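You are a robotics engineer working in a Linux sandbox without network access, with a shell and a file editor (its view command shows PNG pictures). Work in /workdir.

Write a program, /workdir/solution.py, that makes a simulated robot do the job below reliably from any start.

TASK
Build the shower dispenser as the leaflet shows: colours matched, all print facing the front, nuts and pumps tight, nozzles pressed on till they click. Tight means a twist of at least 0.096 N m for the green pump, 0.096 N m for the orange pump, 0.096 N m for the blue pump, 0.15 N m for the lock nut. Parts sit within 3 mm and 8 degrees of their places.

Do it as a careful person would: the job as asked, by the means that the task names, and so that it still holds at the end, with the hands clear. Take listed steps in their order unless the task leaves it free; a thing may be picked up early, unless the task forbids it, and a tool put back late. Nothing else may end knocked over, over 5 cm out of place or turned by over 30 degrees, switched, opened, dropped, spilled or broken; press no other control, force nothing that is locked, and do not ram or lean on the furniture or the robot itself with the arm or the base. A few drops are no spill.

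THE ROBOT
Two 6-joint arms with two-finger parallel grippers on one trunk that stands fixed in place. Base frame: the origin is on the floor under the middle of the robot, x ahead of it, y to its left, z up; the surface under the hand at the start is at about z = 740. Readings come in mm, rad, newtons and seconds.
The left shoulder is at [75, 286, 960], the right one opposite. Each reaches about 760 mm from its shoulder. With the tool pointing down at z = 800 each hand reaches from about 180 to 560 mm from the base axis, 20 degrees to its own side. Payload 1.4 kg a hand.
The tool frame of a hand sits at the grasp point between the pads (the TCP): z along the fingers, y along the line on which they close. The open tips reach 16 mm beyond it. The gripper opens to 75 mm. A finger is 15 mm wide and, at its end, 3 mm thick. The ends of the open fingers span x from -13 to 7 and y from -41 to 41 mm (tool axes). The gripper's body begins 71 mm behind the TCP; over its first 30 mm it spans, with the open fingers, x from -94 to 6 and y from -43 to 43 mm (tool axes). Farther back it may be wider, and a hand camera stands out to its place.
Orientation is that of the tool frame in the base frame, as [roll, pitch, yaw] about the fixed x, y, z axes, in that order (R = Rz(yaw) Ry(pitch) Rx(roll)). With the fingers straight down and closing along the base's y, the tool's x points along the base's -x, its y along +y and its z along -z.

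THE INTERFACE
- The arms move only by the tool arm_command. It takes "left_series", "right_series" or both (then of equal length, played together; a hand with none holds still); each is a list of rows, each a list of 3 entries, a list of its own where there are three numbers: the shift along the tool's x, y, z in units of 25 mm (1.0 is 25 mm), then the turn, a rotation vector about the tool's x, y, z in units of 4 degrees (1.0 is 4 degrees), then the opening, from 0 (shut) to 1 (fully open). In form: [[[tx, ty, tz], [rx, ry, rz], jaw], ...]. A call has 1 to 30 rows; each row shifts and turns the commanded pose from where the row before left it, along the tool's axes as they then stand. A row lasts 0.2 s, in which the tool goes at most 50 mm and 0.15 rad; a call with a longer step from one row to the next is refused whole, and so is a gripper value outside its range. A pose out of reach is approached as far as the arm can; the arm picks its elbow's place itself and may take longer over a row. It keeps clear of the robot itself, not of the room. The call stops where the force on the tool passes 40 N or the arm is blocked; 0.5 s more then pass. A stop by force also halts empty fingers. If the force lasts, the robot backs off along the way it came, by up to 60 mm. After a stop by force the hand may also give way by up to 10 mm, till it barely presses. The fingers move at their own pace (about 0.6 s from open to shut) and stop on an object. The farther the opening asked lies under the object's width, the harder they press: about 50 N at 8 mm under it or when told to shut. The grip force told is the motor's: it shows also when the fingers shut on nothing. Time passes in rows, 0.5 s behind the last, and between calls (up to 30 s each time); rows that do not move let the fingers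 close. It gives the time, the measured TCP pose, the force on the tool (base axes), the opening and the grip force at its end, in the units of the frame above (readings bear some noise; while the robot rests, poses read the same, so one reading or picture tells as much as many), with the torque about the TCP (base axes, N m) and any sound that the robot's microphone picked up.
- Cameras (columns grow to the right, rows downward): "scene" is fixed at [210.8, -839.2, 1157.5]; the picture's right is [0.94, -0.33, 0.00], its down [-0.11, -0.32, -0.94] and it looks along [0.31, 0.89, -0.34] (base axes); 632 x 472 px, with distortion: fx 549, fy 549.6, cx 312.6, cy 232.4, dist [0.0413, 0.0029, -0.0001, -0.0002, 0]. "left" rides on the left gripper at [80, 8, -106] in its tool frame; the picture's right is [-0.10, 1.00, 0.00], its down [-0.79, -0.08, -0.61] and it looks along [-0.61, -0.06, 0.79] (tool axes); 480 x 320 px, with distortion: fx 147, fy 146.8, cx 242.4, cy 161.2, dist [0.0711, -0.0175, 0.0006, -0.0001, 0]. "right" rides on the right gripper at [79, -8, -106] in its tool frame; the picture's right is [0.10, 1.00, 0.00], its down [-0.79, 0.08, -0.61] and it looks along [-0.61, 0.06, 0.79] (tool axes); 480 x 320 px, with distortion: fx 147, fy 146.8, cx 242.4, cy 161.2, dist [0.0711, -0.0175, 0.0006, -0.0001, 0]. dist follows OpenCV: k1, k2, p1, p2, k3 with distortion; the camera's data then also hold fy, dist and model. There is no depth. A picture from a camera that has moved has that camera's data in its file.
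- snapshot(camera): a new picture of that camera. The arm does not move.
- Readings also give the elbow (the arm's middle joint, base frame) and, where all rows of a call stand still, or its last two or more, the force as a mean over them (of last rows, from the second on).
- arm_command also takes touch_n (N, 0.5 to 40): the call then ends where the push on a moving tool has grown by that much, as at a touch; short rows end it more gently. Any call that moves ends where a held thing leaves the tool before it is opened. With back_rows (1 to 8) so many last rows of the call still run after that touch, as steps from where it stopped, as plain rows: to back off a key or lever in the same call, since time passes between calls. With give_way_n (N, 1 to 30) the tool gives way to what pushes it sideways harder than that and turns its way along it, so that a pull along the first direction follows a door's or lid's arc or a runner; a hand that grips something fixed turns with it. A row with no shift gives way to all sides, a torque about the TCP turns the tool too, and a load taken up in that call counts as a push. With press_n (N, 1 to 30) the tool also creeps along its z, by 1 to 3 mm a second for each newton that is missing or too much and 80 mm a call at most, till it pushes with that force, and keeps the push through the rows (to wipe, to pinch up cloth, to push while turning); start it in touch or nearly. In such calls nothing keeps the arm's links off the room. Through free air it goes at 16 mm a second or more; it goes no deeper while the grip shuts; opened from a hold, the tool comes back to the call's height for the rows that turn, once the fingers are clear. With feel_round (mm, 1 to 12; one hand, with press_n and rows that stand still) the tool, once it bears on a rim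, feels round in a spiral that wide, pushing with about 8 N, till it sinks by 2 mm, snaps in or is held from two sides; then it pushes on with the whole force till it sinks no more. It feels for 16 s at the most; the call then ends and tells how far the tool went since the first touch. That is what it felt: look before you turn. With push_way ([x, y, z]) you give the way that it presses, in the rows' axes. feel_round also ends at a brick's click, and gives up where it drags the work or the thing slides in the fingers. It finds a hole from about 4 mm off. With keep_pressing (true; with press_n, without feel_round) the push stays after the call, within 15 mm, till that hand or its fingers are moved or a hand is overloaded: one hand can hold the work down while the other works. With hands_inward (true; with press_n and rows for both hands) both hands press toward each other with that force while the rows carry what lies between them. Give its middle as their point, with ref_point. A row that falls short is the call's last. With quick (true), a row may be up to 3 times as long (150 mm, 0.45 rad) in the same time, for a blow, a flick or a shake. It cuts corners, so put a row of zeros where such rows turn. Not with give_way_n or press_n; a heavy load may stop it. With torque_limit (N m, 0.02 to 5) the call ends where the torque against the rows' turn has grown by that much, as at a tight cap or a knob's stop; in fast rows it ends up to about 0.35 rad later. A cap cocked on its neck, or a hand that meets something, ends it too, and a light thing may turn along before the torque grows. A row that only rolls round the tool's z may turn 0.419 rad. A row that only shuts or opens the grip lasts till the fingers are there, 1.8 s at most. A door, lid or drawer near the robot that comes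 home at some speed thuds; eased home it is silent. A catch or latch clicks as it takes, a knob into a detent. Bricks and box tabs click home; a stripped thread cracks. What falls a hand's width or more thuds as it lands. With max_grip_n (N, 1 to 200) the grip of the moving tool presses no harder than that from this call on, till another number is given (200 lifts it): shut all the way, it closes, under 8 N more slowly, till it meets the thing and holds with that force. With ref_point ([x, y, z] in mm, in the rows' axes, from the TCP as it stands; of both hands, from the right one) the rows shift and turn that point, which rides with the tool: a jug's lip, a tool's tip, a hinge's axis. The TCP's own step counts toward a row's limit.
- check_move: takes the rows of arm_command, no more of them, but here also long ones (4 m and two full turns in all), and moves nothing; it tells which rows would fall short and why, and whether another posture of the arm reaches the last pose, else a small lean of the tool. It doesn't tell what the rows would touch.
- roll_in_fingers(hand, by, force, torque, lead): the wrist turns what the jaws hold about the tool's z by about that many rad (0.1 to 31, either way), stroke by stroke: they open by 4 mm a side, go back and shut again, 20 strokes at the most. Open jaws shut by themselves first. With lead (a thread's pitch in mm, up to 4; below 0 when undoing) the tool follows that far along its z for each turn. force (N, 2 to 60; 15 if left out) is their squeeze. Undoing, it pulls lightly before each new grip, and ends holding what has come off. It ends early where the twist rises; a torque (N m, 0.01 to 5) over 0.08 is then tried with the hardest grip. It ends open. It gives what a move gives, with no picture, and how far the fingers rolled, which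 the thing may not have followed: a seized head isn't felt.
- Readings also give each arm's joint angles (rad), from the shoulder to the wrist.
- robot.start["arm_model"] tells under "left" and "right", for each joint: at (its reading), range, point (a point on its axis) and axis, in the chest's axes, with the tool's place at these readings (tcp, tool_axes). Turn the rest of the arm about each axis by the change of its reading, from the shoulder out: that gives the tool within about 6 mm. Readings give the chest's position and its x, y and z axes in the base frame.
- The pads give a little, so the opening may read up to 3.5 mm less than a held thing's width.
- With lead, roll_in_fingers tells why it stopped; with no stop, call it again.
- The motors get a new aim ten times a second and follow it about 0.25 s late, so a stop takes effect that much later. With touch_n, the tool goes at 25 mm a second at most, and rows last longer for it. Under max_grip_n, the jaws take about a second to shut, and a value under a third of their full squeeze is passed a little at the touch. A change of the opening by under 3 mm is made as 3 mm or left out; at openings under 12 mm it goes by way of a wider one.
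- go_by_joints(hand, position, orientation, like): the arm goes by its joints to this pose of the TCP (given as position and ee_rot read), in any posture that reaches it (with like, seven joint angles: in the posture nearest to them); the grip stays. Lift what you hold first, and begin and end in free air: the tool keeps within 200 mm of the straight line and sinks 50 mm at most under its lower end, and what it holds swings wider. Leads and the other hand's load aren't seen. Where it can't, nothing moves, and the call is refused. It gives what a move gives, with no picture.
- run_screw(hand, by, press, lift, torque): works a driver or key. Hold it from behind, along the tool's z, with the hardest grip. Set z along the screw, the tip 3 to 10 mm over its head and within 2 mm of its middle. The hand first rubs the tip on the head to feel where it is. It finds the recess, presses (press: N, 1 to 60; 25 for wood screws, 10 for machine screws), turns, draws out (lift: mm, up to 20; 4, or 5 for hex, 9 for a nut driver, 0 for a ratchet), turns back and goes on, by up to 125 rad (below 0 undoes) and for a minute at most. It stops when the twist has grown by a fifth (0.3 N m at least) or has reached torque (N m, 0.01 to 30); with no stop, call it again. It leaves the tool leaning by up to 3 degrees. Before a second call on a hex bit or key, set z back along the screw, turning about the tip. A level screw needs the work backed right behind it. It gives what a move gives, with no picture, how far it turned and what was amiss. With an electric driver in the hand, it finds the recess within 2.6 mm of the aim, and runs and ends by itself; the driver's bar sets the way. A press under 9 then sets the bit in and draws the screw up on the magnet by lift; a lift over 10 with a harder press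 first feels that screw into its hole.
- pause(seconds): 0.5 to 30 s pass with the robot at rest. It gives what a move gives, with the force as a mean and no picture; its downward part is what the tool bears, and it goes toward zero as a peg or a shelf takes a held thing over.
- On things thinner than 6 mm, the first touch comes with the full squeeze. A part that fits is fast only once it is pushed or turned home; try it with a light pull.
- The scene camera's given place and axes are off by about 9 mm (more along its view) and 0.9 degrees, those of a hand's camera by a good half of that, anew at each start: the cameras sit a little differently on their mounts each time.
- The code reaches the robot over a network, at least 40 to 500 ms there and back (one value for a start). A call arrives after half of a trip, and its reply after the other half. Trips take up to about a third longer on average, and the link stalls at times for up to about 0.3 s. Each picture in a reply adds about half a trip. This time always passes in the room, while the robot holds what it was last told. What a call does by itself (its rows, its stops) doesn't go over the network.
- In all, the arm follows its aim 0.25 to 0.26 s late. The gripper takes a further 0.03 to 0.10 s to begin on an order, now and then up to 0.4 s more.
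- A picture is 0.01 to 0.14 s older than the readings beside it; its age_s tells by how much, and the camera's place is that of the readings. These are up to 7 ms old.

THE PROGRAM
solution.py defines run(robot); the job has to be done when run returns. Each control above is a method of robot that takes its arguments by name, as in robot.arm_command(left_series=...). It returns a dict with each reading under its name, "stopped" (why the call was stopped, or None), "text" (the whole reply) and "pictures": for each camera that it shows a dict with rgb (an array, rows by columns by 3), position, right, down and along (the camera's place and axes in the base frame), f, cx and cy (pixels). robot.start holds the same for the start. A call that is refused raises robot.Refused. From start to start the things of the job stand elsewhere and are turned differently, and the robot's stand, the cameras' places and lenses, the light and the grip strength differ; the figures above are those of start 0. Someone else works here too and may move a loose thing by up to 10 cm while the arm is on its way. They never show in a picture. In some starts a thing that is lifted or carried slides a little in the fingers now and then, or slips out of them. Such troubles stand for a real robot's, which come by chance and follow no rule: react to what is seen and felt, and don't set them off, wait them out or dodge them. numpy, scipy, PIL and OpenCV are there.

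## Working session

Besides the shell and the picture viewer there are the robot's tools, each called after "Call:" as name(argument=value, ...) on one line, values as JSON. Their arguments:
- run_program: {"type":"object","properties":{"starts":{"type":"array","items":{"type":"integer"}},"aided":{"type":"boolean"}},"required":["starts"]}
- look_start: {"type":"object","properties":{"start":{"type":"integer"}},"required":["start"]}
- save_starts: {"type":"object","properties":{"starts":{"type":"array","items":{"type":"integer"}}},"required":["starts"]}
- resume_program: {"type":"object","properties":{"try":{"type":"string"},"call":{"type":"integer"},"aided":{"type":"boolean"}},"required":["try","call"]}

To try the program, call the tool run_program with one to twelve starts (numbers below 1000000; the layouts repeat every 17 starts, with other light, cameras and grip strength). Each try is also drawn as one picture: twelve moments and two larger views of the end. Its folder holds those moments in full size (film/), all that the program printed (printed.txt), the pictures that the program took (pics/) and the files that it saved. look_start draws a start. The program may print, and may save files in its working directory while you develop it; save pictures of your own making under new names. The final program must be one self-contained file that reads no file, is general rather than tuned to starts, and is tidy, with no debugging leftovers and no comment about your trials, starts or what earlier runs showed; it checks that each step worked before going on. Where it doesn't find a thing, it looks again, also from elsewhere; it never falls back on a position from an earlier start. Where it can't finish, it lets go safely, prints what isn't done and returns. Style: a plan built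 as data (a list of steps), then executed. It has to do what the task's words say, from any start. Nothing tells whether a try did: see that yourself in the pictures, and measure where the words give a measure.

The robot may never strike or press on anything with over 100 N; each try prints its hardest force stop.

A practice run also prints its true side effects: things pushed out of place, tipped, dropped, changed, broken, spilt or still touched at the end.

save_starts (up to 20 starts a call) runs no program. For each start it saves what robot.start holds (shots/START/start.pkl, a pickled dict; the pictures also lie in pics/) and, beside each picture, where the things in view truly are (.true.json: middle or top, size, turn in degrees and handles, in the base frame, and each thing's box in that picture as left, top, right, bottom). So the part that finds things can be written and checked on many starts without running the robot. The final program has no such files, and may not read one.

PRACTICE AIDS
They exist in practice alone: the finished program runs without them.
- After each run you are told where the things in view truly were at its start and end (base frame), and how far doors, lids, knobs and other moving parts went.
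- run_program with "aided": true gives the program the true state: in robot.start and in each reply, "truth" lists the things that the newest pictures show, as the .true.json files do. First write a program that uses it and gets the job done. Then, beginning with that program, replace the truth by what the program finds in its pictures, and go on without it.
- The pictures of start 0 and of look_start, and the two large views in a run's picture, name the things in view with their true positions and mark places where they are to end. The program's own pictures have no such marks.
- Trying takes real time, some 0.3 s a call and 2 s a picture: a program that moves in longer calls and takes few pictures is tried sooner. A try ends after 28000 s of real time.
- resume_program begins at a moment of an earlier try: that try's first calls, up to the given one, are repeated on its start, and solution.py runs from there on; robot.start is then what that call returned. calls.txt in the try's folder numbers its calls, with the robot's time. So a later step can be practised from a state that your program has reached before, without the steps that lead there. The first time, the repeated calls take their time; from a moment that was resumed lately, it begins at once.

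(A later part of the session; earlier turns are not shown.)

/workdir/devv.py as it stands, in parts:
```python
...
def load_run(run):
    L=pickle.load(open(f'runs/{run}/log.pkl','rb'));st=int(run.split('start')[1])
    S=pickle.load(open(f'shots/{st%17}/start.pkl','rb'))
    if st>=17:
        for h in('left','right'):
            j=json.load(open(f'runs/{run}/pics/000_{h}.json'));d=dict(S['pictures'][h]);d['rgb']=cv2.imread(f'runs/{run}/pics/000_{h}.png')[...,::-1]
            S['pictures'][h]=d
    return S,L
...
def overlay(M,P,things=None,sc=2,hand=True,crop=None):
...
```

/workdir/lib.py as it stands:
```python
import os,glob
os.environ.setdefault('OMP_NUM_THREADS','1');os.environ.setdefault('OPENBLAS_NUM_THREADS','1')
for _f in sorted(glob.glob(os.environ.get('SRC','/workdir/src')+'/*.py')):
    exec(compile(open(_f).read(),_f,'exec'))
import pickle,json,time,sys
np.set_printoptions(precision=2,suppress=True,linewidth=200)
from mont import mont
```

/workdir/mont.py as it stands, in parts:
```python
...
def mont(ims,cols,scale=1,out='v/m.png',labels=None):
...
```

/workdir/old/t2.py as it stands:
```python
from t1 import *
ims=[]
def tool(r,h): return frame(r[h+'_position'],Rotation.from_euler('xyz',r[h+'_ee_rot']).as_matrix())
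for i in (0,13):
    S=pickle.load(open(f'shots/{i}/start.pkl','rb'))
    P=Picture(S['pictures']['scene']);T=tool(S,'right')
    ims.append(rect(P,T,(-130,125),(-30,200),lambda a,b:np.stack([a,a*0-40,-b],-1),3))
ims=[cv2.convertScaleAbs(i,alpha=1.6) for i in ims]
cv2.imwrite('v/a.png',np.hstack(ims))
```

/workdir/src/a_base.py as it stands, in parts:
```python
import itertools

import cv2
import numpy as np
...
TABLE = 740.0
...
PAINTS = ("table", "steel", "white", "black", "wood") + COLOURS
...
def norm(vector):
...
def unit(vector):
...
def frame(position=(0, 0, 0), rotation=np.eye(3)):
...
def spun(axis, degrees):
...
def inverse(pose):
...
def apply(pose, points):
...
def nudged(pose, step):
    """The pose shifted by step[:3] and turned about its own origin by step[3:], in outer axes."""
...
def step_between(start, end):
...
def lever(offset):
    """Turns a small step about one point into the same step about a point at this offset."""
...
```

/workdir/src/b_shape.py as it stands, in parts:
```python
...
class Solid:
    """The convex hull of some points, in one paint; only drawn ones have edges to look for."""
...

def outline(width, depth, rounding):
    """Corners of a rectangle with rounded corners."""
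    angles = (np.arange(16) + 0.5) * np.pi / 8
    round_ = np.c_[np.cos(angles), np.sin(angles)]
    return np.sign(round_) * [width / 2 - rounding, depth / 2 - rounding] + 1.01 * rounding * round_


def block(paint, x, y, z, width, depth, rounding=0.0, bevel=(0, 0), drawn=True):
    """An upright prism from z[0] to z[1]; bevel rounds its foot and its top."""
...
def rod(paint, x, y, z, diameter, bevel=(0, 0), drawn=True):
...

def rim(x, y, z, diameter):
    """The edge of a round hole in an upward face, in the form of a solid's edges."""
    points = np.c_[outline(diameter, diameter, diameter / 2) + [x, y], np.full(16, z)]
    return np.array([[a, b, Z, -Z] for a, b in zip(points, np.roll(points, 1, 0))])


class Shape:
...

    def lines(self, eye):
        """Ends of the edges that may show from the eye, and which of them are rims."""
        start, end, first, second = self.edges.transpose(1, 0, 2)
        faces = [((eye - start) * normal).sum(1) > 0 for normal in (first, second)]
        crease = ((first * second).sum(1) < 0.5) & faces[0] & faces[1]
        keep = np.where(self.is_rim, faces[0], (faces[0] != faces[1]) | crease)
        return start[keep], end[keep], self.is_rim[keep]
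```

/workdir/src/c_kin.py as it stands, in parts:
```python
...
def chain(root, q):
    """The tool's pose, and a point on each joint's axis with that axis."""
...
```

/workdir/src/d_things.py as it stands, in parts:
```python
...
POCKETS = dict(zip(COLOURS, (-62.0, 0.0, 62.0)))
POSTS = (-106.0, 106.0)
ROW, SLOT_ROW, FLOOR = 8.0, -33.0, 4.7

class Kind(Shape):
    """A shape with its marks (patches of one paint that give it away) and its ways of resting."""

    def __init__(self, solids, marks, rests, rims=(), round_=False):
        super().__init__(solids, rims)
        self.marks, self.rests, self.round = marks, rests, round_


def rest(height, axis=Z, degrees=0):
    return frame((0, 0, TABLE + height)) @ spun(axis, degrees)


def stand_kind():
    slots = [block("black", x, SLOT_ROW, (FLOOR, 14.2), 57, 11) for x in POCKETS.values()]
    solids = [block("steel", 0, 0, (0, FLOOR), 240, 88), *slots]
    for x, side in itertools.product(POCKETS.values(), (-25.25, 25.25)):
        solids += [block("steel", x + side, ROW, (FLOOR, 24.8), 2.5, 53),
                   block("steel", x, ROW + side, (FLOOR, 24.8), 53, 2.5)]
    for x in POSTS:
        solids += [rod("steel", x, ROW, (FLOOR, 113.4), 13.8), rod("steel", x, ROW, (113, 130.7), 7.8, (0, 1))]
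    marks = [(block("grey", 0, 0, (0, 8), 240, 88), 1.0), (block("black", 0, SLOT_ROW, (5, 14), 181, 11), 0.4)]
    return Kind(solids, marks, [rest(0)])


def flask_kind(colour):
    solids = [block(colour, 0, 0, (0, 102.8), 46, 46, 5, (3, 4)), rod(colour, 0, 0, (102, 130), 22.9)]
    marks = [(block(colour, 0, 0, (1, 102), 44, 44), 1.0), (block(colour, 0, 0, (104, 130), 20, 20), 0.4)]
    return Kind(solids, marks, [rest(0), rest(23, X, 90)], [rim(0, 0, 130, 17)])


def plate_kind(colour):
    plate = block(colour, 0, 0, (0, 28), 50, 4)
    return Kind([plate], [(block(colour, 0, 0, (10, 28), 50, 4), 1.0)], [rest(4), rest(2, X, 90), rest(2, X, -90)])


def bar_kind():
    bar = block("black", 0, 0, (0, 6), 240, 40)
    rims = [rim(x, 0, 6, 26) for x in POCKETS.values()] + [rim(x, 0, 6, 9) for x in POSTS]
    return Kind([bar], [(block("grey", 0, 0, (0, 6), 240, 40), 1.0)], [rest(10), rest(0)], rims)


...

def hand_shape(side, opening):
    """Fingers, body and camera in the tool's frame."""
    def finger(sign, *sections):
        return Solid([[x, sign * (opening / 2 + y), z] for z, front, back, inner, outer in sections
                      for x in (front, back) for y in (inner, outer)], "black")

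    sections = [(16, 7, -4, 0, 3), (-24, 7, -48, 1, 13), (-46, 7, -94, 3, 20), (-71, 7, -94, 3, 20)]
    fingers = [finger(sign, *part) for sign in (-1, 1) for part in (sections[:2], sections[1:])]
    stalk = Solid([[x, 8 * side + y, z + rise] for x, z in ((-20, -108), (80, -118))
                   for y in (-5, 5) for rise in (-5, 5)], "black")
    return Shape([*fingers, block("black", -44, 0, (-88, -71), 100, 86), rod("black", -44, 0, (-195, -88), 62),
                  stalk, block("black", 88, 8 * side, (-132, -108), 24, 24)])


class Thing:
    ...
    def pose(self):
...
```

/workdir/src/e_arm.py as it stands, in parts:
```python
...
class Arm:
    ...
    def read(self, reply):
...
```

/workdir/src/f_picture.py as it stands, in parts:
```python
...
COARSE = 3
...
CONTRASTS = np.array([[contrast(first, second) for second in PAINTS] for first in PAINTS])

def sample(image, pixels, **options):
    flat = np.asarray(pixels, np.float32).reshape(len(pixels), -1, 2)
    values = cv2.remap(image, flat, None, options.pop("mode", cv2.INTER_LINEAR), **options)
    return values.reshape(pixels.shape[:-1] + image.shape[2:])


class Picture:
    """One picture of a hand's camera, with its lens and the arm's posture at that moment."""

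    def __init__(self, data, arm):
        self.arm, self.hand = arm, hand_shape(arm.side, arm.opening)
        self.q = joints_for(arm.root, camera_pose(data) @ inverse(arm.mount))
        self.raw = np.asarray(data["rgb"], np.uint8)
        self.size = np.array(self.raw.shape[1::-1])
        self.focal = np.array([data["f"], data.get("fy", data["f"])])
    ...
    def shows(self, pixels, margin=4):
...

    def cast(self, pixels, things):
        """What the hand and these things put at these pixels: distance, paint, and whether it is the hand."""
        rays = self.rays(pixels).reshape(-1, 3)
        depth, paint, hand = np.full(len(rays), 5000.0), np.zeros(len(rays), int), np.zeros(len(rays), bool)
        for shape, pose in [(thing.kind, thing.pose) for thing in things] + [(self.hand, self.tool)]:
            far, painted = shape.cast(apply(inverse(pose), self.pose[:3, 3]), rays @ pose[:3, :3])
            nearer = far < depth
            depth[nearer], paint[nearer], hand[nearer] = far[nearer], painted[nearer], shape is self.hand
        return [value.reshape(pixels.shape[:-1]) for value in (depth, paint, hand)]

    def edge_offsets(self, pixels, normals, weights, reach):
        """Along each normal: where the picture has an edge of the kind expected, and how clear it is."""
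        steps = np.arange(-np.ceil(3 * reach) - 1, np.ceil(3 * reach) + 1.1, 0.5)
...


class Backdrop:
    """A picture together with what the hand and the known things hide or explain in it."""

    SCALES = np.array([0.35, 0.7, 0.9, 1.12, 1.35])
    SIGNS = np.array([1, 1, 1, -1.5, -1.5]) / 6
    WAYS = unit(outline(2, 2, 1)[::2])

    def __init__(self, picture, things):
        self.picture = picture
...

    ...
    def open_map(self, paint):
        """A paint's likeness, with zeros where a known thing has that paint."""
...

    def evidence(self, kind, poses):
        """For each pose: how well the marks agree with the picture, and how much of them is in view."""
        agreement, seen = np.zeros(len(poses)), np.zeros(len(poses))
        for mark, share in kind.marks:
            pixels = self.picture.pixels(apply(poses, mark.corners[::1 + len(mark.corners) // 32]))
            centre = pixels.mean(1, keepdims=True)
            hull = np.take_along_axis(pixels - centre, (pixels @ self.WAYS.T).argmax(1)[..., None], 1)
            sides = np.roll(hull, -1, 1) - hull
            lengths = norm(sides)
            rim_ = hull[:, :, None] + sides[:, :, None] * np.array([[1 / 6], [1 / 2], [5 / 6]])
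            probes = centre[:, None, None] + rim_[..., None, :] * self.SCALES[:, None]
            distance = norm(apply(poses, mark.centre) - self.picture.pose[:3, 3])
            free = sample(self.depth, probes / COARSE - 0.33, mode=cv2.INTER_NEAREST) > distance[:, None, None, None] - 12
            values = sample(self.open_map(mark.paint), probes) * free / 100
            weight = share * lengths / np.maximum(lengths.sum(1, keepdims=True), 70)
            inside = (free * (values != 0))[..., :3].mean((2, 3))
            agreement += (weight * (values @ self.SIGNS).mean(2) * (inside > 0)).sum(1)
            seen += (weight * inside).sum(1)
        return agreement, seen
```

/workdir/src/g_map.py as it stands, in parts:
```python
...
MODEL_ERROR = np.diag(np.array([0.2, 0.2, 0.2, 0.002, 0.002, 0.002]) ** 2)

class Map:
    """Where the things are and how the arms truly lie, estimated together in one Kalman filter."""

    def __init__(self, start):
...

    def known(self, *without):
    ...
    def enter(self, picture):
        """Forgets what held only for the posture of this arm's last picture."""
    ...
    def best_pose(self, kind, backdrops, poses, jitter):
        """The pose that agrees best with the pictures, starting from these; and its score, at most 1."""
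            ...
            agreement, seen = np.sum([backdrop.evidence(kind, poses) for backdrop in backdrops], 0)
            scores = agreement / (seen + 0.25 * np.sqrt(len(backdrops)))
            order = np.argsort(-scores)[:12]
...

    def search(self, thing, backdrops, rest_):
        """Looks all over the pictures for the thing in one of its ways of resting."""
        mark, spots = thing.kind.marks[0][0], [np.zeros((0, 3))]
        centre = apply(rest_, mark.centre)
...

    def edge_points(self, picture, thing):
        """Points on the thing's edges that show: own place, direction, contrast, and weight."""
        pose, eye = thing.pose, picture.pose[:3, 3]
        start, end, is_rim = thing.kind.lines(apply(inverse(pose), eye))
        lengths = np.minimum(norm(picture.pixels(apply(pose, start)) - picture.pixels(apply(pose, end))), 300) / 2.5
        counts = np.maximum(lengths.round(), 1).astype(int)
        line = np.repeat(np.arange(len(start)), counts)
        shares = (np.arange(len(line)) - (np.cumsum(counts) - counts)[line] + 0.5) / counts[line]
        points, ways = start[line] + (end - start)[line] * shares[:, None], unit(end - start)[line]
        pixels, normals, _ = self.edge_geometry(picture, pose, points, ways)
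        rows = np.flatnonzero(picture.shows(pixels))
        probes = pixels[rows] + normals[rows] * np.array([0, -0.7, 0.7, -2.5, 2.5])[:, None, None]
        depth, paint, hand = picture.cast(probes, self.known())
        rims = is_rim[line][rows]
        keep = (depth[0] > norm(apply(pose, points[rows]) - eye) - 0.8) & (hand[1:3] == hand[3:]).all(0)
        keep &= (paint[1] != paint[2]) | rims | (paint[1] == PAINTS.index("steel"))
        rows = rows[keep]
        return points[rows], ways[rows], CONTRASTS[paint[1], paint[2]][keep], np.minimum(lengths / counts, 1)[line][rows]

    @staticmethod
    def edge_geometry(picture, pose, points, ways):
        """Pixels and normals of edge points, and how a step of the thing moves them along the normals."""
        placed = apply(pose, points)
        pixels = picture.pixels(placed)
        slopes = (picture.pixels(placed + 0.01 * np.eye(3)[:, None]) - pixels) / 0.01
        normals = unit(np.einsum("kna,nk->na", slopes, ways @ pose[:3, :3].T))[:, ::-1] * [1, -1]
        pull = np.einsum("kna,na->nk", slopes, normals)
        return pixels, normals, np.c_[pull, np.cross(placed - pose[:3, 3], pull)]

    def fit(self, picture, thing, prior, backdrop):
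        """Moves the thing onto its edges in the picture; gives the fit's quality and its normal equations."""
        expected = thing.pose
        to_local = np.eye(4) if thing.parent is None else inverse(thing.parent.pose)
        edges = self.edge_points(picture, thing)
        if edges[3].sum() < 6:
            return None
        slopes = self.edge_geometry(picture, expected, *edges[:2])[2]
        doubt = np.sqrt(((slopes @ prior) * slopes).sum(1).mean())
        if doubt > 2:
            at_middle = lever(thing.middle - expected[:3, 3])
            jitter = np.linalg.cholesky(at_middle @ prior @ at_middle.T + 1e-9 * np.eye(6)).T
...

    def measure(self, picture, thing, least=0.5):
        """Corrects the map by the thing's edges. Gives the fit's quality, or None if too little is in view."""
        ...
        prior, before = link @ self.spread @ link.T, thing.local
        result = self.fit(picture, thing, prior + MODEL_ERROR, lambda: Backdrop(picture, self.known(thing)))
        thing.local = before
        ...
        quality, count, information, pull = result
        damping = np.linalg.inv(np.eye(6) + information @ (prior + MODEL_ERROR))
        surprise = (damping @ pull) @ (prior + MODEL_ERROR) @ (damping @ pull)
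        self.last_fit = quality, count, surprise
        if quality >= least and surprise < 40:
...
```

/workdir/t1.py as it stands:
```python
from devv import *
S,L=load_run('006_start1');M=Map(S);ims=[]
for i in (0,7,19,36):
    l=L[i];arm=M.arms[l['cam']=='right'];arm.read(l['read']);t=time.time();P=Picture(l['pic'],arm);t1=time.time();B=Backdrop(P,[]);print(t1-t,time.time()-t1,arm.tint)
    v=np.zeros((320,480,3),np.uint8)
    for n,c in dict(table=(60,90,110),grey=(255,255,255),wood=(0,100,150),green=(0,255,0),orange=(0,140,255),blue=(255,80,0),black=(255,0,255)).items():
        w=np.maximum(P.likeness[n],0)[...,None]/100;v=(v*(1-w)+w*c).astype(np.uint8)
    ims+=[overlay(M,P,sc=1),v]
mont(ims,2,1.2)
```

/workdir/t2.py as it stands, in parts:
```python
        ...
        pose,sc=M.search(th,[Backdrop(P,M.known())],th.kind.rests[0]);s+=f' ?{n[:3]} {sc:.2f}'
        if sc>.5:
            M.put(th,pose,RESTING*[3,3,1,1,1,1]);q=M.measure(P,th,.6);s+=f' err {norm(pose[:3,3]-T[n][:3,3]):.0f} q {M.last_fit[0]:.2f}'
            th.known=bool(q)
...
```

```bash
cd /workdir; python3 - <<'E'
import re
p='src/f_picture.py';s=open(p).read()
a=s.index('    def evidence(self')
s=s[:a]+'''    def evidence(self, kind, poses):
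        """For each pose, inside the marks and around them: the agreement, and how much is in view."""
        total = np.zeros((2, len(poses), 2))
        for mark, share in kind.marks:
            pixels = self.picture.pixels(apply(poses, mark.corners[::1 + len(mark.corners) // 32]))
            centre = pixels.mean(1, keepdims=True)
            hull = np.take_along_axis(pixels - centre, (pixels @ self.WAYS.T).argmax(1)[..., None], 1)
            sides = np.roll(hull, -1, 1) - hull
            border = hull[:, :, None] + sides[:, :, None] * np.array([[1 / 6], [1 / 2], [5 / 6]])
            probes = centre[:, None, None] + border[..., None, :] * self.SCALES[:, None]
            distance = norm(apply(poses, mark.centre) - self.picture.pose[:3, 3])[:, None, None, None]
            free = sample(self.depth, probes / COARSE - 0.33, mode=cv2.INTER_NEAREST) > distance - 12
            values = sample(self.open_map(mark.paint), probes) * free / 100
            weights = share * norm(sides) / np.maximum(norm(sides).sum(1, keepdims=True), 70)
            total[0] += np.einsum("ns,nsk->nk", weights, values.mean(2) @ self.SIGNS)
            total[1] += np.einsum("ns,nsk->nk", weights, (values != 0).mean(2) @ np.abs(self.SIGNS))
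        return total
'''
s=s.replace("SIGNS = np.array([1, 1, 1, -1.5, -1.5]) / 6","SIGNS = np.array([[1 / 3, 0]] * 3 + [[0, -1 / 2]] * 2)")
open(p,'w').write(s)
p='src/g_map.py';s=open(p).read()
s=s.replace("scores = agreement / (seen + 0.25 * np.sqrt(len(backdrops)))","scores = (agreement / (seen + 0.2 * np.sqrt(len(backdrops)))).mean(1)")
s=s.replace("least=0.5","least=0.42")
open(p,'w').write(s)
E
for r in 006_start1 006_start16 006_start3; do python3 t2.py $r > v/o.txt; head -5 v/o.txt; grep -c '!' v/o.txt; tail -3 v/o.txt | cut -c1-130; done
```

```text
0 0.5s  ?bar 0.59 err 731 q 0.03 ?sta 0.64 err 37 q 0.65 ?gre 0.73 err 25 q 0.78 ?ora 0.67 err 8 q 0.63 ?blu 0.39
1 0.3s  sta:0.43/483/4 gre:0.42/49/1 ora!:0.04/9/0 ?bar 0.65 err 25 q 0.40 ?blu 0.58 err 28 q 0.40
5 0.3s  sta:0.47/775/5 gre!:0.37/70/0 ?bar 0.60 err 193 q 0.08 ?blu 0.55 err 53 q 0.84
6 0.2s  sta!:0.31/759/3 gre!:0.35/56/4 blu!:0.40/88/13 ?bar 0.65 err 83 q 0.24
7 0.2s  sta:0.43/685/4 gre!:0.02/27/0 ora!:0.17/88/0 blu!:0.05/43/0 ?bar 0.61 err 413 q 0.23
18
 gauge [-4.18 -6.89] 0.47 ssta:0.9/0 gfla:1.3/-0 ofla:1.7/0 bfla:1.7/-1 bbar:0.2/-0 MISSING ['first nut', 'second nut', 'rack', 'h
[-1.76 -0.12 -1.27  2.02  1.17 -1.7 ] [ 0.   -2.   -0.21  3.23 -0.12  0.  ] [ 2.04  2.3   1.46  0.    0.01 -0.  ] [-1.44  5.48 -0.
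[-0.74 -0.36  0.09  1.23  0.86  3.01] [ 0.    0.52  1.56  4.11 -0.25  0.  ] [-0.02 -2.27 -1.65 -0.   -0.01 -0.  ] [0.06 1.5  2.26]
0 0.4s  ?bar 0.72 err 7 q 0.70 ?sta 0.69 err 19 q 0.49 ?gre 0.61 err 12 q 0.72 ?ora 0.20 ?blu 0.47
1 0.4s  bar:0.68/145/6 gre!:0.13/13/0 ?sta 0.60 err 10 q 0.28 ?ora 0.67 err 12 q 0.83 ?blu 0.63 err 105 q 0.16
5 0.2s  bar:0.67/195/4 ora!:0.14/106/0 ?sta 0.65 err 8 q 0.55 ?blu 0.33
6 0.3s  bar:0.78/273/5 gre:0.51/41/1 ora!:0.06/16/0 ?sta 0.70 err 7 q 0.49 ?blu 0.37
7 0.2s  bar!:0.16/215/2 gre!:0.30/89/5 ora:0.65/21/1 ?sta 0.68 err 6 q 0.55 ?blu 0.11
25
 gauge [-5.22 -2.79] 0.15 ssta:1.9/0 gfla:2.5/2 ofla:2.8/-10 bbar:1.7/0 MISSING ['first nut', 'second nut', 'rack', 'holder', 'gre
[ 0.51 -0.15  0.15  1.09 -1.96 -0.22] [ 0.    0.71 -0.5  -1.15  1.15  0.  ] [ 0.37 -1.5   1.77  0.02 -0.    0.  ] [ 0.5   0.27 -3.
[ 0.15 -0.16 -0.2   1.3  -0.23  4.11] [0.   0.3  0.58 2.38 1.03 0.  ] [-0.17  1.68 -1.64 -0.    0.    0.  ] [-1.53  2.37  2.25] [ 
0 0.5s  ?bar 0.66 err 188 q 0.07 ?sta 0.68 err 293 q 0.18 ?gre 0.71 err 13 q 0.65 ?ora 0.61 err 10 q 0.60 ?blu 0.50 err 13 q 0.64
1 0.3s  gre:0.55/80/9 ?bar 0.64 err 184 q 0.05 ?sta 0.60 err 21 q 0.48
5 0.3s  ?bar 0.66 err 340 q 0.09 ?sta 0.66 err 19 q 0.49
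6 0.3s  gre:0.72/127/22 ?bar 0.58 err 404 q 0.12 ?sta 0.67 err 11 q 0.48
7 0.3s  gre!:0.28/19/0 ora:0.86/84/1 blu:0.91/77/8 ?bar 0.70 err 28 q 0.35 ?sta 0.66 err 3 q 0.39
2
 gauge [-4.42  1.83] -0.27 ssta:1.6/-0 gfla:1.0/0 ofla:2.3/-1 bfla:1.6/0 bbar:2.6/-0 MISSING ['first nut', 'second nut', 'rack', '
[ 0.35 -1.55  0.83  0.97 -0.32 -2.13] [ 0.    1.79  1.06  2.28 -0.61  0.  ] [ 2.07  0.45  1.19 -0.   -0.    0.  ] [-5.82  2.27  3.
[ 0.63 -0.47  0.45 -0.15 -1.22  1.16] [ 0.    1.04 -0.14  8.43  1.04  0.  ] [-1.44 -1.41 -1.86  0.   -0.01  0.  ] [ 2.29 -0.68 -5.
```

```bash
cd /workdir; cat > t3.py <<'E'
from devv import *
ims=[]
for run,idx in(('006_start3',(0,2,4)),('006_start16',(2,4,8))):
    M,Ps=pickle.load(open(f'v/{run}.pkl','rb'))
    for i in idx:
        P=Ps[i];M.enter(P)
        for th in M.known(): M.measure(P,th)
        im=overlay(M,P,hand=False)
        b=M.things['bar'];b.known=False;pose,sc=M.search(b,[Backdrop(P,M.known())],b.kind.rests[0]);b.known=True
        cv2.polylines(im,[(cv2.convexHull(P.pixels(apply(pose,b.kind.corners)).astype(np.float32))*2).astype(int)],1,(0,255,0));print(sc)
        ims.append(im[:480,100:860])
mont(ims,2)
E
python3 t3.py
```

```text
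0.5781490528853324
0.678355659030802
0.7412662404457455
0.7024035501530144
0.7279202520756953
0.6241494966251546
```

View /workdir/v/m.png

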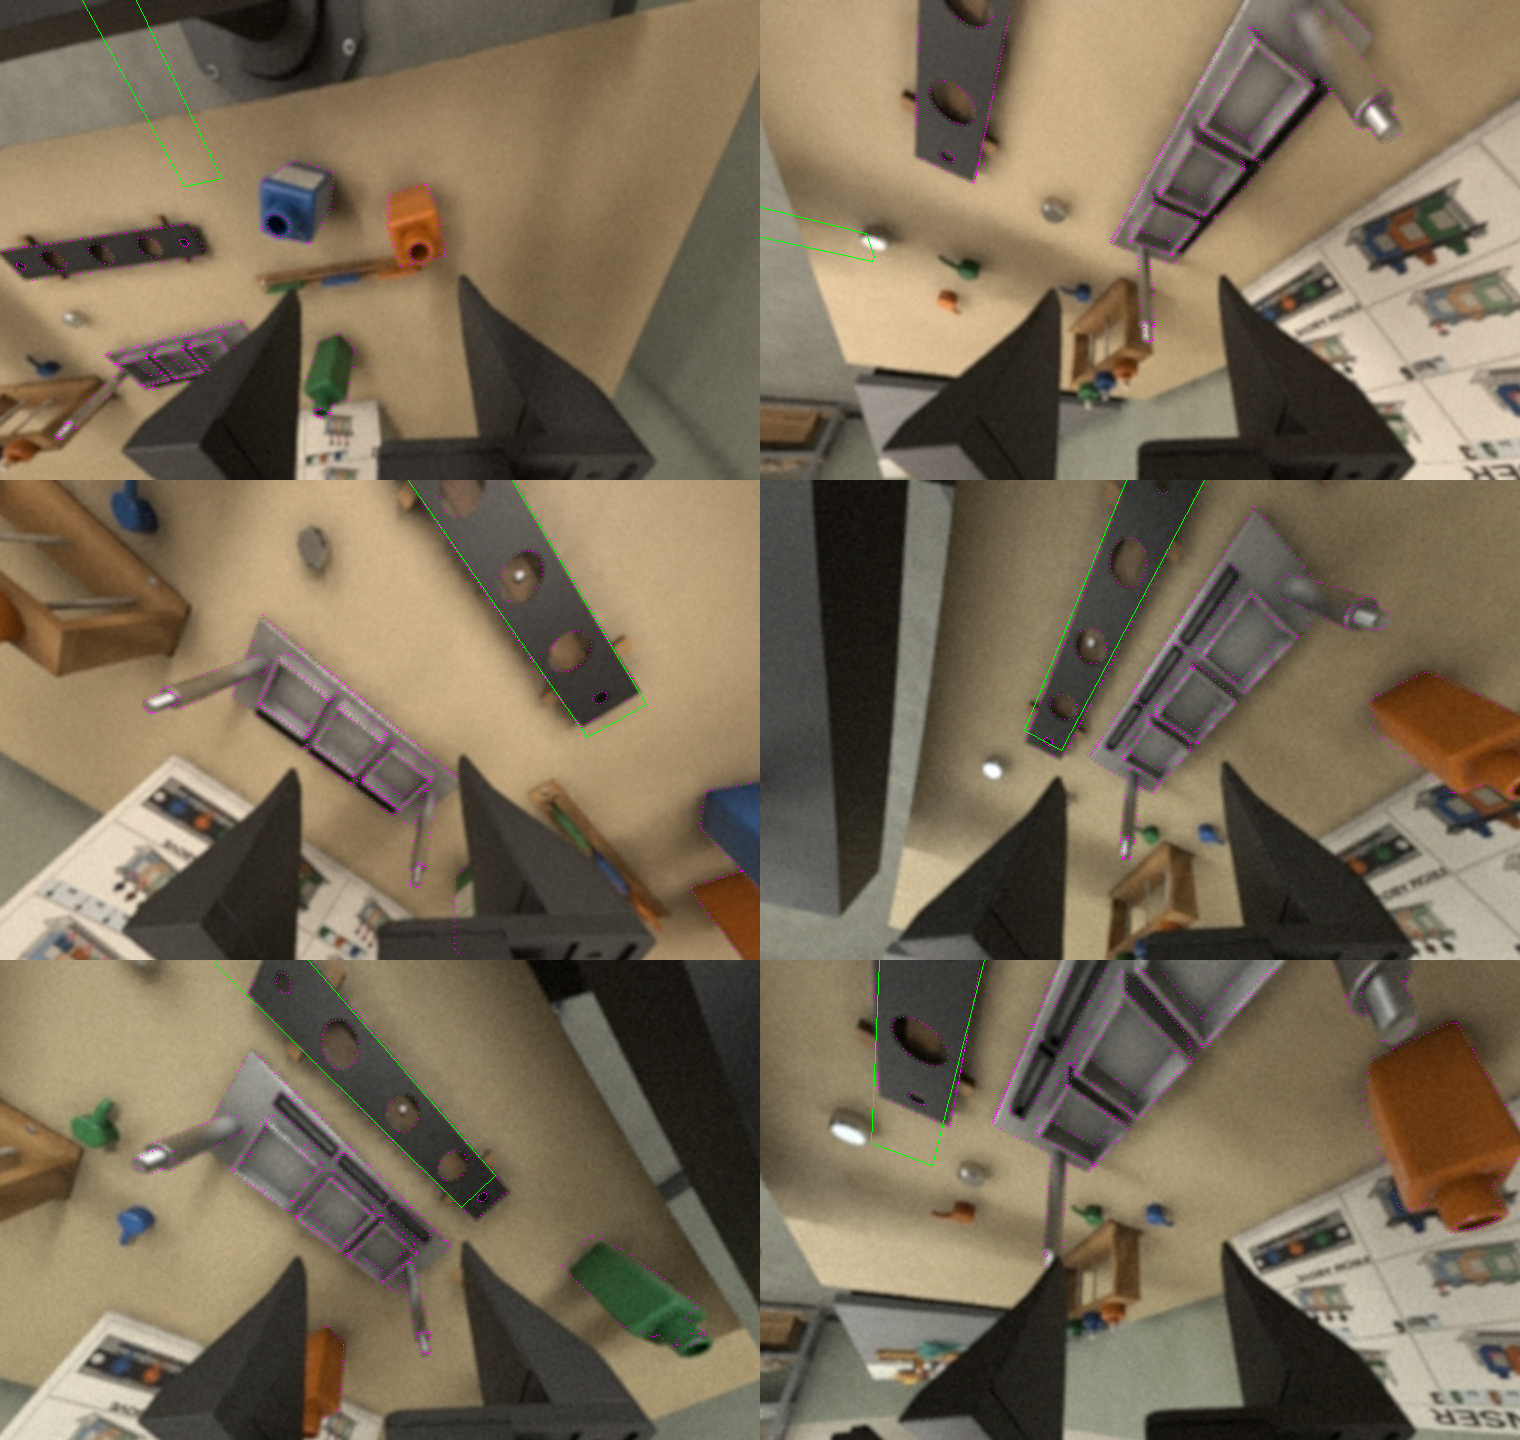

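```bash
cd /workdir; python3 - <<'E'
p='src/b_shape.py';s=open(p).read()
a=s.index('def rim(');b=s.index('    def cast(')
s=s[:a]+'''def loop(points, z):
    """A closed line on an upward face, in the form of a solid's edges."""
    points = np.c_[points, np.full(len(points), z)]
    return np.array([[a, b, Z, Z] for a, b in zip(points, np.roll(points, 1, 0))])


def rim(x, y, z, diameter):
    return loop(outline(diameter, diameter, diameter / 2) + [x, y], z)


def subdivide(start, end, counts):
    """So many points evenly along each line, with the number of the line that each lies on."""
    line = np.repeat(np.arange(len(start)), counts)
    shares = (np.arange(len(line)) - (np.cumsum(counts) - counts)[line] + 0.5) / counts[line]
    return start[line] + (end - start)[line] * shares[:, None], line


class Shape:
    """Convex solids, with the rims of holes in them and ridges, which show as bright lines."""
    EDGE, RIM, RIDGE = range(3)

    def __init__(self, solids, rims=(), ridges=()):
        self.solids = solids
        self.corners = np.vstack([solid.corners for solid in solids])
        self.middle = (self.corners.min(0) + self.corners.max(0)) / 2
        self.radius = norm(self.corners - self.middle).max()
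        self.centres = np.array([solid.centre for solid in solids])
        self.radii = np.array([solid.radius for solid in solids])
        self.paints = np.array([PAINTS.index(solid.paint) for solid in solids])
        groups = [solid.edges for solid in solids if solid.drawn], rims, ridges
        self.edges = np.vstack([np.zeros((0, 4, 3)), *itertools.chain(*groups)])
        self.styles = np.repeat(np.arange(3), [sum(map(len, group)) for group in groups])

'''+s[b:]
a=s.index('    def lines(')
s=s[:a]+'''    def lines(self, eye):
        """Ends and style of the lines that may show from the eye: contours, creases, rims and ridges."""
        start, end, first, second = self.edges.transpose(1, 0, 2)
        faces = [((eye - start) * normal).sum(1) > 0 for normal in (first, second)]
        sharp = ((first * second).sum(1) < 0.5) | (self.styles != self.EDGE)
        keep = (faces[0] != faces[1]) | (sharp & faces[0])
        return start[keep], end[keep], self.styles[keep]


class Mark:
    """A box or a drum of one paint, with pairs of probes across its edges."""
    LEVELS = np.array([0.12, 0.35, 0.8])

    def __init__(self, solid, share=1.0, holes=()):
        self.paint, self.centre, self.share = solid.paint, solid.centre, share
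        size = np.sort(np.ptp(solid.corners, axis=0))
        start, end, *faces = solid.edges.transpose(1, 0, 2)
        counts = np.ceil(norm(end - start) / max(size[2] / 8, size[1] / 2)).astype(int)
        self.points, line = subdivide(start, end, counts)
        self.faces, self.lengths = np.array(faces)[:, line], (norm(end - start) / counts)[line]
        outward = unit(self.faces.sum(0)) * min(size[1] / 2, 25)
        for (x, y, z, diameter), way in itertools.product(holes, (X, Y, -X, -Y)):
            self.points = np.vstack([self.points, [x, y, z] + way * diameter / 2])
            self.faces = np.concatenate([self.faces, [[Z], [-Z]]], 1)
            self.lengths, outward = np.r_[self.lengths, diameter * 0.8], np.vstack([outward, -way * 9])
        self.probes = self.points + np.multiply.outer(np.outer([-1, 1], self.LEVELS), outward)
'''
s=s.replace('''def outline(width, depth, rounding):
    """Corners of a rectangle with rounded corners."""
    angles = (np.arange(16) + 0.5) * np.pi / 8''','''def outline(width, depth, rounding, count=16):
    """Corners of a rectangle with rounded corners."""
    angles = (np.arange(count) + 0.5) * 2 * np.pi / count''')
s=s.replace('''def loop(''','''def drum(paint, z, diameter):
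    """A coarse rod, for marks."""
    return Solid([[x, y, height] for x, y in outline(diameter, diameter, diameter / 2, 8) for height in z], paint)


def loop(''')
open(p,'w').write(s)

p='src/d_things.py';s=open(p).read()
a=s.index('class Kind');b=s.index('def hand_shape')
s=s[:a]+'''class Kind(Shape):
    """A shape with its marks (patches of one paint that give it away) and its ways of resting."""

    def __init__(self, solids, marks, rests, round_=False, **lines):
        super().__init__(solids, **lines)
        self.marks, self.rests, self.round = marks, rests, round_


def rest(height, axis=Z, degrees=0):
    return frame((0, 0, TABLE + height)) @ spun(axis, degrees)


def stand_kind():
    solids, ridges = [block("steel", 0, 0, (0, FLOOR), 240, 88)], []
    for x in POCKETS.values():
        solids.append(block("black", x, SLOT_ROW, (FLOOR, 14.2), 57, 11))
        ridges.append(loop(np.array([[1, 1], [-1, 1], [-1, -1], [1, -1]]) * 25.25 + [x, ROW], 24.8))
        for side in (-25.25, 25.25):
            solids += [block("steel", x + side, ROW, (FLOOR, 24.8), 2.5, 53, drawn=False),
                       block("steel", x, ROW + side, (FLOOR, 24.8), 53, 2.5, drawn=False)]
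    for x in POSTS:
        solids += [rod("steel", x, ROW, (FLOOR, 113.4), 13.8), rod("steel", x, ROW, (113, 130.7), 7.8, (0, 1))]
    marks = [Mark(block("grey", 0, 0, (0, 8), 240, 88)), Mark(block("black", 0, SLOT_ROW, (5, 14), 181, 11), 0.3)]
    return Kind(solids, marks, [rest(0)], ridges=ridges)


def flask_kind(colour):
    solids = [block(colour, 0, 0, (0, 102.8), 46, 46, 5, (3, 4)), rod(colour, 0, 0, (102, 130), 22.9)]
    marks = [Mark(block(colour, 0, 0, (1, 102), 44, 44)), Mark(drum(colour, (104, 130), 23), 0.3)]
    return Kind(solids, marks, [rest(0), rest(23, X, 90)], rims=[rim(0, 0, 130, 17)])


def plate_kind(colour):
    marks = [Mark(block(colour, 0, 0, (10, 28), 50, 4))]
    return Kind([block(colour, 0, 0, (0, 28), 50, 4)], marks, [rest(4), rest(2, X, 90), rest(2, X, -90)])


def bar_kind():
    holes = [(x, 0, 6, 26) for x in POCKETS.values()]
    rims = [rim(*hole) for hole in holes] + [rim(x, 0, 6, 9) for x in POSTS]
    marks = [Mark(block("grey", 0, 0, (0, 6), 240, 40), holes=holes)]
    return Kind([block("black", 0, 0, (0, 6), 240, 40)], marks, [rest(10), rest(0)], rims=rims)


def nut_kind():
    marks = [Mark(drum("grey", (0, 15), 21))]
    return Kind([rod("steel", 0, 0, (0, 16), 21.4, (0, 2))], marks, [rest(0), rest(11, X, 90)], round_=True)


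def pump_kind(colour):
    solids = [rod(colour, 0, 0, (98, 115), 31.8, (0, 1.5)), rod(colour, 0, 0, (114, 123.1), 15),
              rod("white", 0, 0, (122, 134), 7.2), rod("white", 0, 0, (0, 98), 5.2)]
    return Kind(solids, [Mark(drum(colour, (98, 116), 32))], [rest(10), rest(2.6, X, 82.2)], round_=True)


def nozzle_kind(colour):
    solids = [rod(colour, 0, 0, (0, 17.8), 21.2, (0, 1.5)), block(colour, 0, -21, (11, 17), 6.7, 26)]
    marks = [Mark(drum(colour, (0, 18), 21.5)), Mark(block(colour, 0, -24, (11, 17), 6.7, 20), 0.7)]
    return Kind(solids, marks, [rest(0), rest(18, Y, 180), rest(10.6, Y, 90), rest(10.6, Y, -90)])


def rack_kind():
    solids = [block("wood", 0, 0, (0, 4), 180, 62, drawn=False), block("wood", 0, 0, (98.6, 107.4), 180, 39),
              *[block("wood", x, 0, (4, 99), 7.5, 39) for x in (-86, 86)]]
    return Kind(solids, [Mark(block("wood", 0, 0, (0, 107), 180, 42))], [rest(0)])


def holder_kind():
    solids = [block("wood", 0, 0, (0, 4), 240, 24, drawn=False), block("wood", 0, 0, (0, 14), 210, 12, drawn=False)]
    return Kind(solids, [Mark(block("wood", 0, 0, (0, 6), 240, 24))], [rest(0)])


'''+s[b:]
open(p,'w').write(s)

p='src/f_picture.py';s=open(p).read()
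a=s.index('    def edge_offsets');b=s.index('class Backdrop')
s=s[:a]+'''    def edge_offsets(self, pixels, normals, contrasts, ridges, reach):
        """Along each normal: where the picture has a line of the kind expected, and how clear it is."""
        steps = np.arange(-np.ceil(3 * reach) - 2.5, np.ceil(3 * reach) + 2.6, 0.5)
        line, along = pixels[:, None] + normals[:, None] * steps[:, None], normals[:, None, ::-1] * [1, -1]
        rgb = self.raw * self.gain
        profile = sum(sample(rgb, line + k * along, borderMode=cv2.BORDER_REPLICATE) for k in (-1, 0, 1)) / 3
        rise = profile[:, 5:-3] - profile[:, 3:-5]
        answer = np.where(contrasts.any(1)[:, None], (rise * contrasts[:, None]).sum(-1), 0.4 * norm(rise))
        answer[ridges] = 0.5 * (profile[:, 4:-4] - (profile[:, 8:] + profile[:, :-8]) / 2)[ridges].mean(-1)
        before, here, after, steps = answer[:, :-2], answer[:, 1:-1], answer[:, 2:], steps[5:-5]
        merit = ((here >= before) & (here > after)) * np.maximum(here, 0) * np.exp(-(steps / reach) ** 2 / 2)
        best = np.arange(len(pixels)), merit.argmax(1)
        bend = np.minimum(before[best] - 2 * here[best] + after[best], -1e-6)
        offsets = steps[best[1]] + np.clip(0.25 * (before[best] - after[best]) / bend, -0.25, 0.25)
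        return offsets, (merit[best] > 0) * here[best] ** 2 / (here[best] ** 2 + 12)


'''+s[b:]
a=s.index('    SCALES =');b=s.index('    def __init__(self, picture, things)')
s=s[:a]+s[b:]
a=s.index('    def evidence(self')
s=s[:a]+'''    def evidence(self, kind, poses):
        """For each pose: how well the marks' outlines agree with the picture, and how much of them is in view."""
        total, eyes = np.zeros((2, len(poses))), apply(inverse(poses), self.picture.pose[:3, 3])
        for mark in kind.marks:
            facing = mark.faces @ eyes.T > (mark.faces * mark.points).sum(-1)[..., None]
            point, pose = np.nonzero(facing[0] != facing[1])
            placed = np.einsum("nij,...nj->...ni", poses[pose, :3, :3], mark.probes[:, :, point], optimize=True)
            pixels = self.picture.pixels((placed + poses[pose, :3, 3]).astype(np.float32))
            distance = norm(eyes[pose] - mark.points[point])
            free = sample(self.depth, pixels / COARSE - 0.33, mode=cv2.INTER_NEAREST) > distance - 12
            inside, outside = sample(self.open_map(mark.paint), pixels) * free / 100
            seen = (inside != 0) & (outside != 0)
            weights = mark.lengths[point] * np.minimum(1, 250 / distance) * mark.share
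            weights /= np.bincount(pose, mark.lengths[point], len(poses))[pose]
            for row, values in zip(total, (seen * (inside - outside) / 2, seen)):
                row += np.bincount(pose, weights * values.mean(0), len(poses))
        return total
'''
a=s.index('def sample(');b=s.index('class Picture')
s=s[:a]+'''def sample(image, pixels, mode=cv2.INTER_LINEAR, **options):
    count, width = pixels.size // 2, 1024
    flat = np.zeros((count + width - count % width, 2), np.float32)
    flat[:count] = pixels.reshape(-1, 2)
    values = cv2.remap(image, flat.reshape(-1, width, 2), None, mode, **options)
    return values.reshape(-1, *image.shape[2:])[:count].reshape(pixels.shape[:-1] + image.shape[2:])


'''+s[b:]
open(p,'w').write(s)

p='src/g_map.py';s=open(p).read()
s=s.replace("scores = (agreement / (seen + 0.2 * np.sqrt(len(backdrops)))).mean(1)","scores = agreement / (seen + 0.2 * np.sqrt(len(backdrops)))")
s=s.replace("mark, spots = thing.kind.marks[0][0],","mark, spots = thing.kind.marks[0],")
a=s.index('    def edge_points');b=s.index('    def measure(')
s=s[:a]+'''    def edge_points(self, picture, thing):
        """Points along those lines of the thing that show in the picture."""
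        pose, eye = thing.pose, picture.pose[:3, 3]
        start, end, styles = thing.kind.lines(apply(inverse(pose), eye))
        lengths = np.minimum(norm(picture.pixels(apply(pose, start)) - picture.pixels(apply(pose, end))), 300) / 2.5
        counts = np.maximum(lengths.round(), 1).astype(int)
        points, line = subdivide(start, end, counts)
        ways, styles, weights = unit(end - start)[line], styles[line], np.minimum(lengths / counts, 1)[line]
        pixels, normals, _ = self.edge_geometry(picture, pose, points, ways)
        probes = pixels + normals * np.array([0, -0.7, 0.7, -2.5, 2.5])[:, None, None]
        depth, paint, hand = picture.cast(np.clip(probes, -50, picture.size + 50), self.known())
        keep = picture.shows(pixels) & (depth[0] > norm(apply(pose, points) - eye) - 0.8)
        keep &= (hand[1:3] == hand[3:]).all(0)
        keep &= (paint[1] != paint[2]) | (styles != Shape.EDGE) | (paint[1] == PAINTS.index("steel"))
        outward = np.sign(depth[2] - depth[1]) * (np.abs(depth[2] - depth[1]) > 8) * (styles == Shape.EDGE)
        values = points, ways, weights, CONTRASTS[paint[1], paint[2]], styles == Shape.RIDGE, outward
        return Edges(*[value[keep] for value in values])

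    @staticmethod
    def edge_geometry(picture, pose, points, ways):
        """Pixels and normals of edge points, and how a step of the thing moves them along the normals."""
        placed = apply(pose, points)
        pixels = picture.pixels(placed)
        slopes = (picture.pixels(placed + 0.01 * np.eye(3)[:, None]) - pixels) / 0.01
        normals = unit(np.einsum("kna,nk->na", slopes, ways @ pose[:3, :3].T))[:, ::-1] * [1, -1]
        pull = np.einsum("kna,na->nk", slopes, normals)
        return pixels, normals, np.c_[pull, np.cross(placed - pose[:3, 3], pull)]

    def fit(self, picture, thing, prior):
        """Moves the thing onto its edges in the picture; gives the fit's quality and its normal equations."""
        expected = thing.pose
        to_local = np.eye(4) if thing.parent is None else inverse(thing.parent.pose)
        edges = self.edge_points(picture, thing)
        if edges.weights.sum() < 6:
            return None
        slopes = self.edge_geometry(picture, expected, edges.points, edges.ways)[2]
        doubt = np.sqrt(((slopes @ prior) * slopes).sum(1).mean())
        if doubt > 2:
            at_middle = lever(thing.middle - expected[:3, 3])
            jitter = 1.3 * np.linalg.cholesky(at_middle @ prior @ at_middle.T + 1e-9 * np.eye(6)).T
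            steps = self.random.standard_normal((int(min(40 * doubt ** 2, 1200)), 6)) @ jitter
            poses = nudged(expected @ frame(thing.kind.middle), steps) @ frame(-thing.kind.middle)
            backdrop = Backdrop(picture, self.known(thing))
            thing.local = to_local @ self.best_pose(thing.kind, [backdrop], poses, jitter)[0]
        prior = np.pad(prior, (0, 1)) + np.diag([0] * 6 + [HALO ** 2])
        for k, reach in enumerate([3, 3, 2, 2, 1.3, 1.3, 0.9, 0.9][0 if doubt > 2 else 3 if doubt > 0.9 else 5:]):
            if doubt > 0.9 and k % 2 == (doubt <= 2):
                edges = self.edge_points(picture, thing)
                if edges.weights.sum() < 6:
                    return None
            pixels, normals, slopes = self.edge_geometry(picture, thing.pose, edges.points, edges.ways)
            offsets, clarity = picture.edge_offsets(pixels, normals, edges.contrasts, edges.ridges, reach)
            slopes, step = np.c_[slopes, edges.outward], np.r_[step_between(expected, thing.pose), 0]
            offsets += slopes @ step
            trust = clarity * edges.weights / np.sqrt(1 + edges.weights.sum() / 60) / (0.55 * reach) ** 2
            for _ in range(4):
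                weighted = slopes.T * trust / (1 + ((offsets - slopes @ step) / (0.8 * reach)) ** 2) ** 2
                information, pull = weighted @ slopes, weighted @ offsets
                step = np.linalg.solve(np.eye(7) + prior @ information, prior @ pull)
            thing.local = to_local @ nudged(expected, step[:6])
        self.halo = step[6]
        quality = (clarity * edges.weights) @ (np.abs(offsets - slopes @ step) < 0.8) / edges.weights.sum()
        shared = information[:6, 6] / (information[6, 6] + HALO ** -2)
        return quality, edges.weights.sum(), information[:6, :6] - np.outer(shared, information[6, :6]), pull[:6] - shared * pull[6]

'''+s[b:]
s=s.replace("prior + MODEL_ERROR, lambda: Backdrop(picture, self.known(thing)))","prior + MODEL_ERROR)")
s=s.replace('''

class Map:''','''HALO = 0.3      # pixels by which all outlines of a thing may seem too wide or too narrow
Edges = namedtuple("Edges", "points ways weights contrasts ridges outward")


class Map:''')
s=s.replace("self.last_fit = quality, count, surprise","self.last_fit = quality, count, surprise, self.halo")
open(p,'w').write(s)
p='src/a_base.py';s=open(p).read();s=s.replace("import itertools\n","import itertools\nfrom collections import namedtuple\n");open(p,'w').write(s)
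E
sed -i 's/if sc>.5:/if sc>.42:/; s/M.measure(P,th,.6)/M.measure(P,th,.55)/' t2.py
for r in 006_start1 006_start16 006_start3; do python3 t2.py $r > v/o.txt; head -5 v/o.txt; grep -c '!' v/o.txt; tail -3 v/o.txt | cut -c1-130; done
```

```text
0 1.0s  ?bar 0.39 ?sta 0.46 err 30 q 0.65 ?gre 0.56 err 21 q 0.87 ?ora 0.64 err 10 q 0.79 ?blu 0.14
1 0.6s  sta:0.77/305/7 gre:0.94/51/2 ?bar 0.58 err 5 q 0.82 ?blu 0.47 err 14 q 0.77
5 0.2s  sta:0.90/494/3 bar:0.71/195/2 gre:0.90/77/1 blu:0.99/19/1
6 0.1s  sta:0.79/508/4 bar:0.90/162/2 gre:0.87/61/2 blu:0.96/88/7
7 0.1s  sta:0.78/421/2 bar:0.88/243/2 gre:0.96/29/0 ora:0.92/69/5 blu:0.68/51/0
0
 gauge [-2.68 -1.74] 0.47 ssta:0.9/0 gfla:0.8/0 ofla:1.0/-0 bfla:0.9/-0 bbar:0.4/0 MISSING ['first nut', 'second nut', 'rack', 'ho
[-0.76  0.36 -0.24 -0.15  1.99 -2.46] [0.   1.4  0.46 3.37 2.9  0.  ] [-1.   -1.44  2.06 -0.01 -0.01 -0.  ] [0.73 2.73 4.82] [ 0.1
[-0.45 -0.29  0.    1.27  0.86  2.91] [0.   0.74 1.37 4.04 0.95 0.  ] [ 2.23  1.06 -1.44 -0.   -0.01 -0.  ] [0.04 0.95 1.81] [-0.0
0 0.9s  ?bar 0.50 err 10 q 0.87 ?sta 0.58 err 9 q 0.70 ?gre 0.60 err 9 q 0.76 ?ora 0.13 ?blu 0.26
1 0.5s  sta:0.74/274/1 bar:0.82/146/3 gre:0.59/9/0 ?ora 0.48 err 13 q 0.99 ?blu 0.44 err 81 q 0.43
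5 0.1s  sta:0.83/520/5 bar:0.76/194/3 ora:0.88/114/2 ?blu 0.16
6 0.2s  sta:0.76/419/4 bar:0.86/277/5 gre:0.91/37/4 ?blu 0.34
7 0.2s  sta:0.81/494/4 bar:0.85/218/5 gre:0.79/92/1 ora:0.97/27/0 ?blu 0.09
5
 gauge [-4.28 -5.13] 0.38 ssta:1.0/0 gfla:1.2/-1 ofla:1.6/0 bfla:1.3/1 bbar:0.8/-0 MISSING ['first nut', 'second nut', 'rack', 'ho
[ 0.1   0.75 -0.52  1.2  -1.66 -0.06] [0.   0.67 1.06 4.97 2.51 0.  ] [ 0.86 -0.47  1.32 -0.   -0.01  0.  ] [-2.21  1.76  3.24] [ 
[-0.16 -0.45  0.13  1.23 -0.48  4.25] [ 0.    0.57  0.4   6.94 -0.59  0.  ] [-0.74  0.52 -1.85 -0.   -0.   -0.  ] [-0.98  2.    3.
0 0.9s  ?bar 0.33 ?sta 0.47 err 516 q 0.46 ?gre 0.53 err 16 q 0.81 ?ora 0.59 err 11 q 0.75 ?blu 0.40
1 0.6s  gre:0.74/79/6 ?bar 0.37 ?sta 0.49 err 10 q 0.42 ?blu 0.18
5 0.7s  ?bar 0.58 err 14 q 0.57 ?sta 0.55 err 13 q 0.72 ?blu 0.09
6 0.3s  sta:0.74/413/2 bar:0.58/40/1 gre:0.78/131/5 ?blu 0.14
7 0.3s  sta:0.75/451/1 bar:0.59/272/12 gre!:0.32/17/0 ora:0.80/101/1 ?blu 0.61 err 18 q 0.96
3
 gauge [-4.84  2.89] -0.16 ssta:0.8/-0 gfla:0.3/0 ofla:1.2/-1 bfla:0.8/0 bbar:1.4/0 MISSING ['first nut', 'second nut', 'rack', 'h
[ 0.54 -0.23 -0.29  1.73 -0.57 -2.42] [ 0.    1.23  1.04  3.27 -0.34  0.  ] [ 1.49  0.25 -0.3  -0.   -0.01  0.  ] [-6.28  3.67  2.
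[ 0.8  -0.37 -0.57  0.64 -1.07  0.95] [0.   0.82 0.52 7.28 1.53 0.  ] [-1.36 -0.57 -3.11 -0.   -0.01  0.  ] [ 2.   -0.69 -4.44] [-
```

```bash
cd /workdir; python3 - <<'E'
from devv import *
ims=[]
for st in(0,5,6,10):
    S=pickle.load(open(f'shots/{st}/start.pkl','rb'));im=S['pictures']['scene']['rgb'][...,::-1].copy()
    for x in range(0,632,50): cv2.putText(im,str(x),(x,10),0,.3,(0,0,255));im[:14,x]=(0,0,255)
    for y in range(50,472,50): cv2.putText(im,str(y),(0,y),0,.3,(0,0,255));im[y,:14]=(0,0,255)
    ims.append(im)
mont(ims,2)
E
```

```text
(no output)
```

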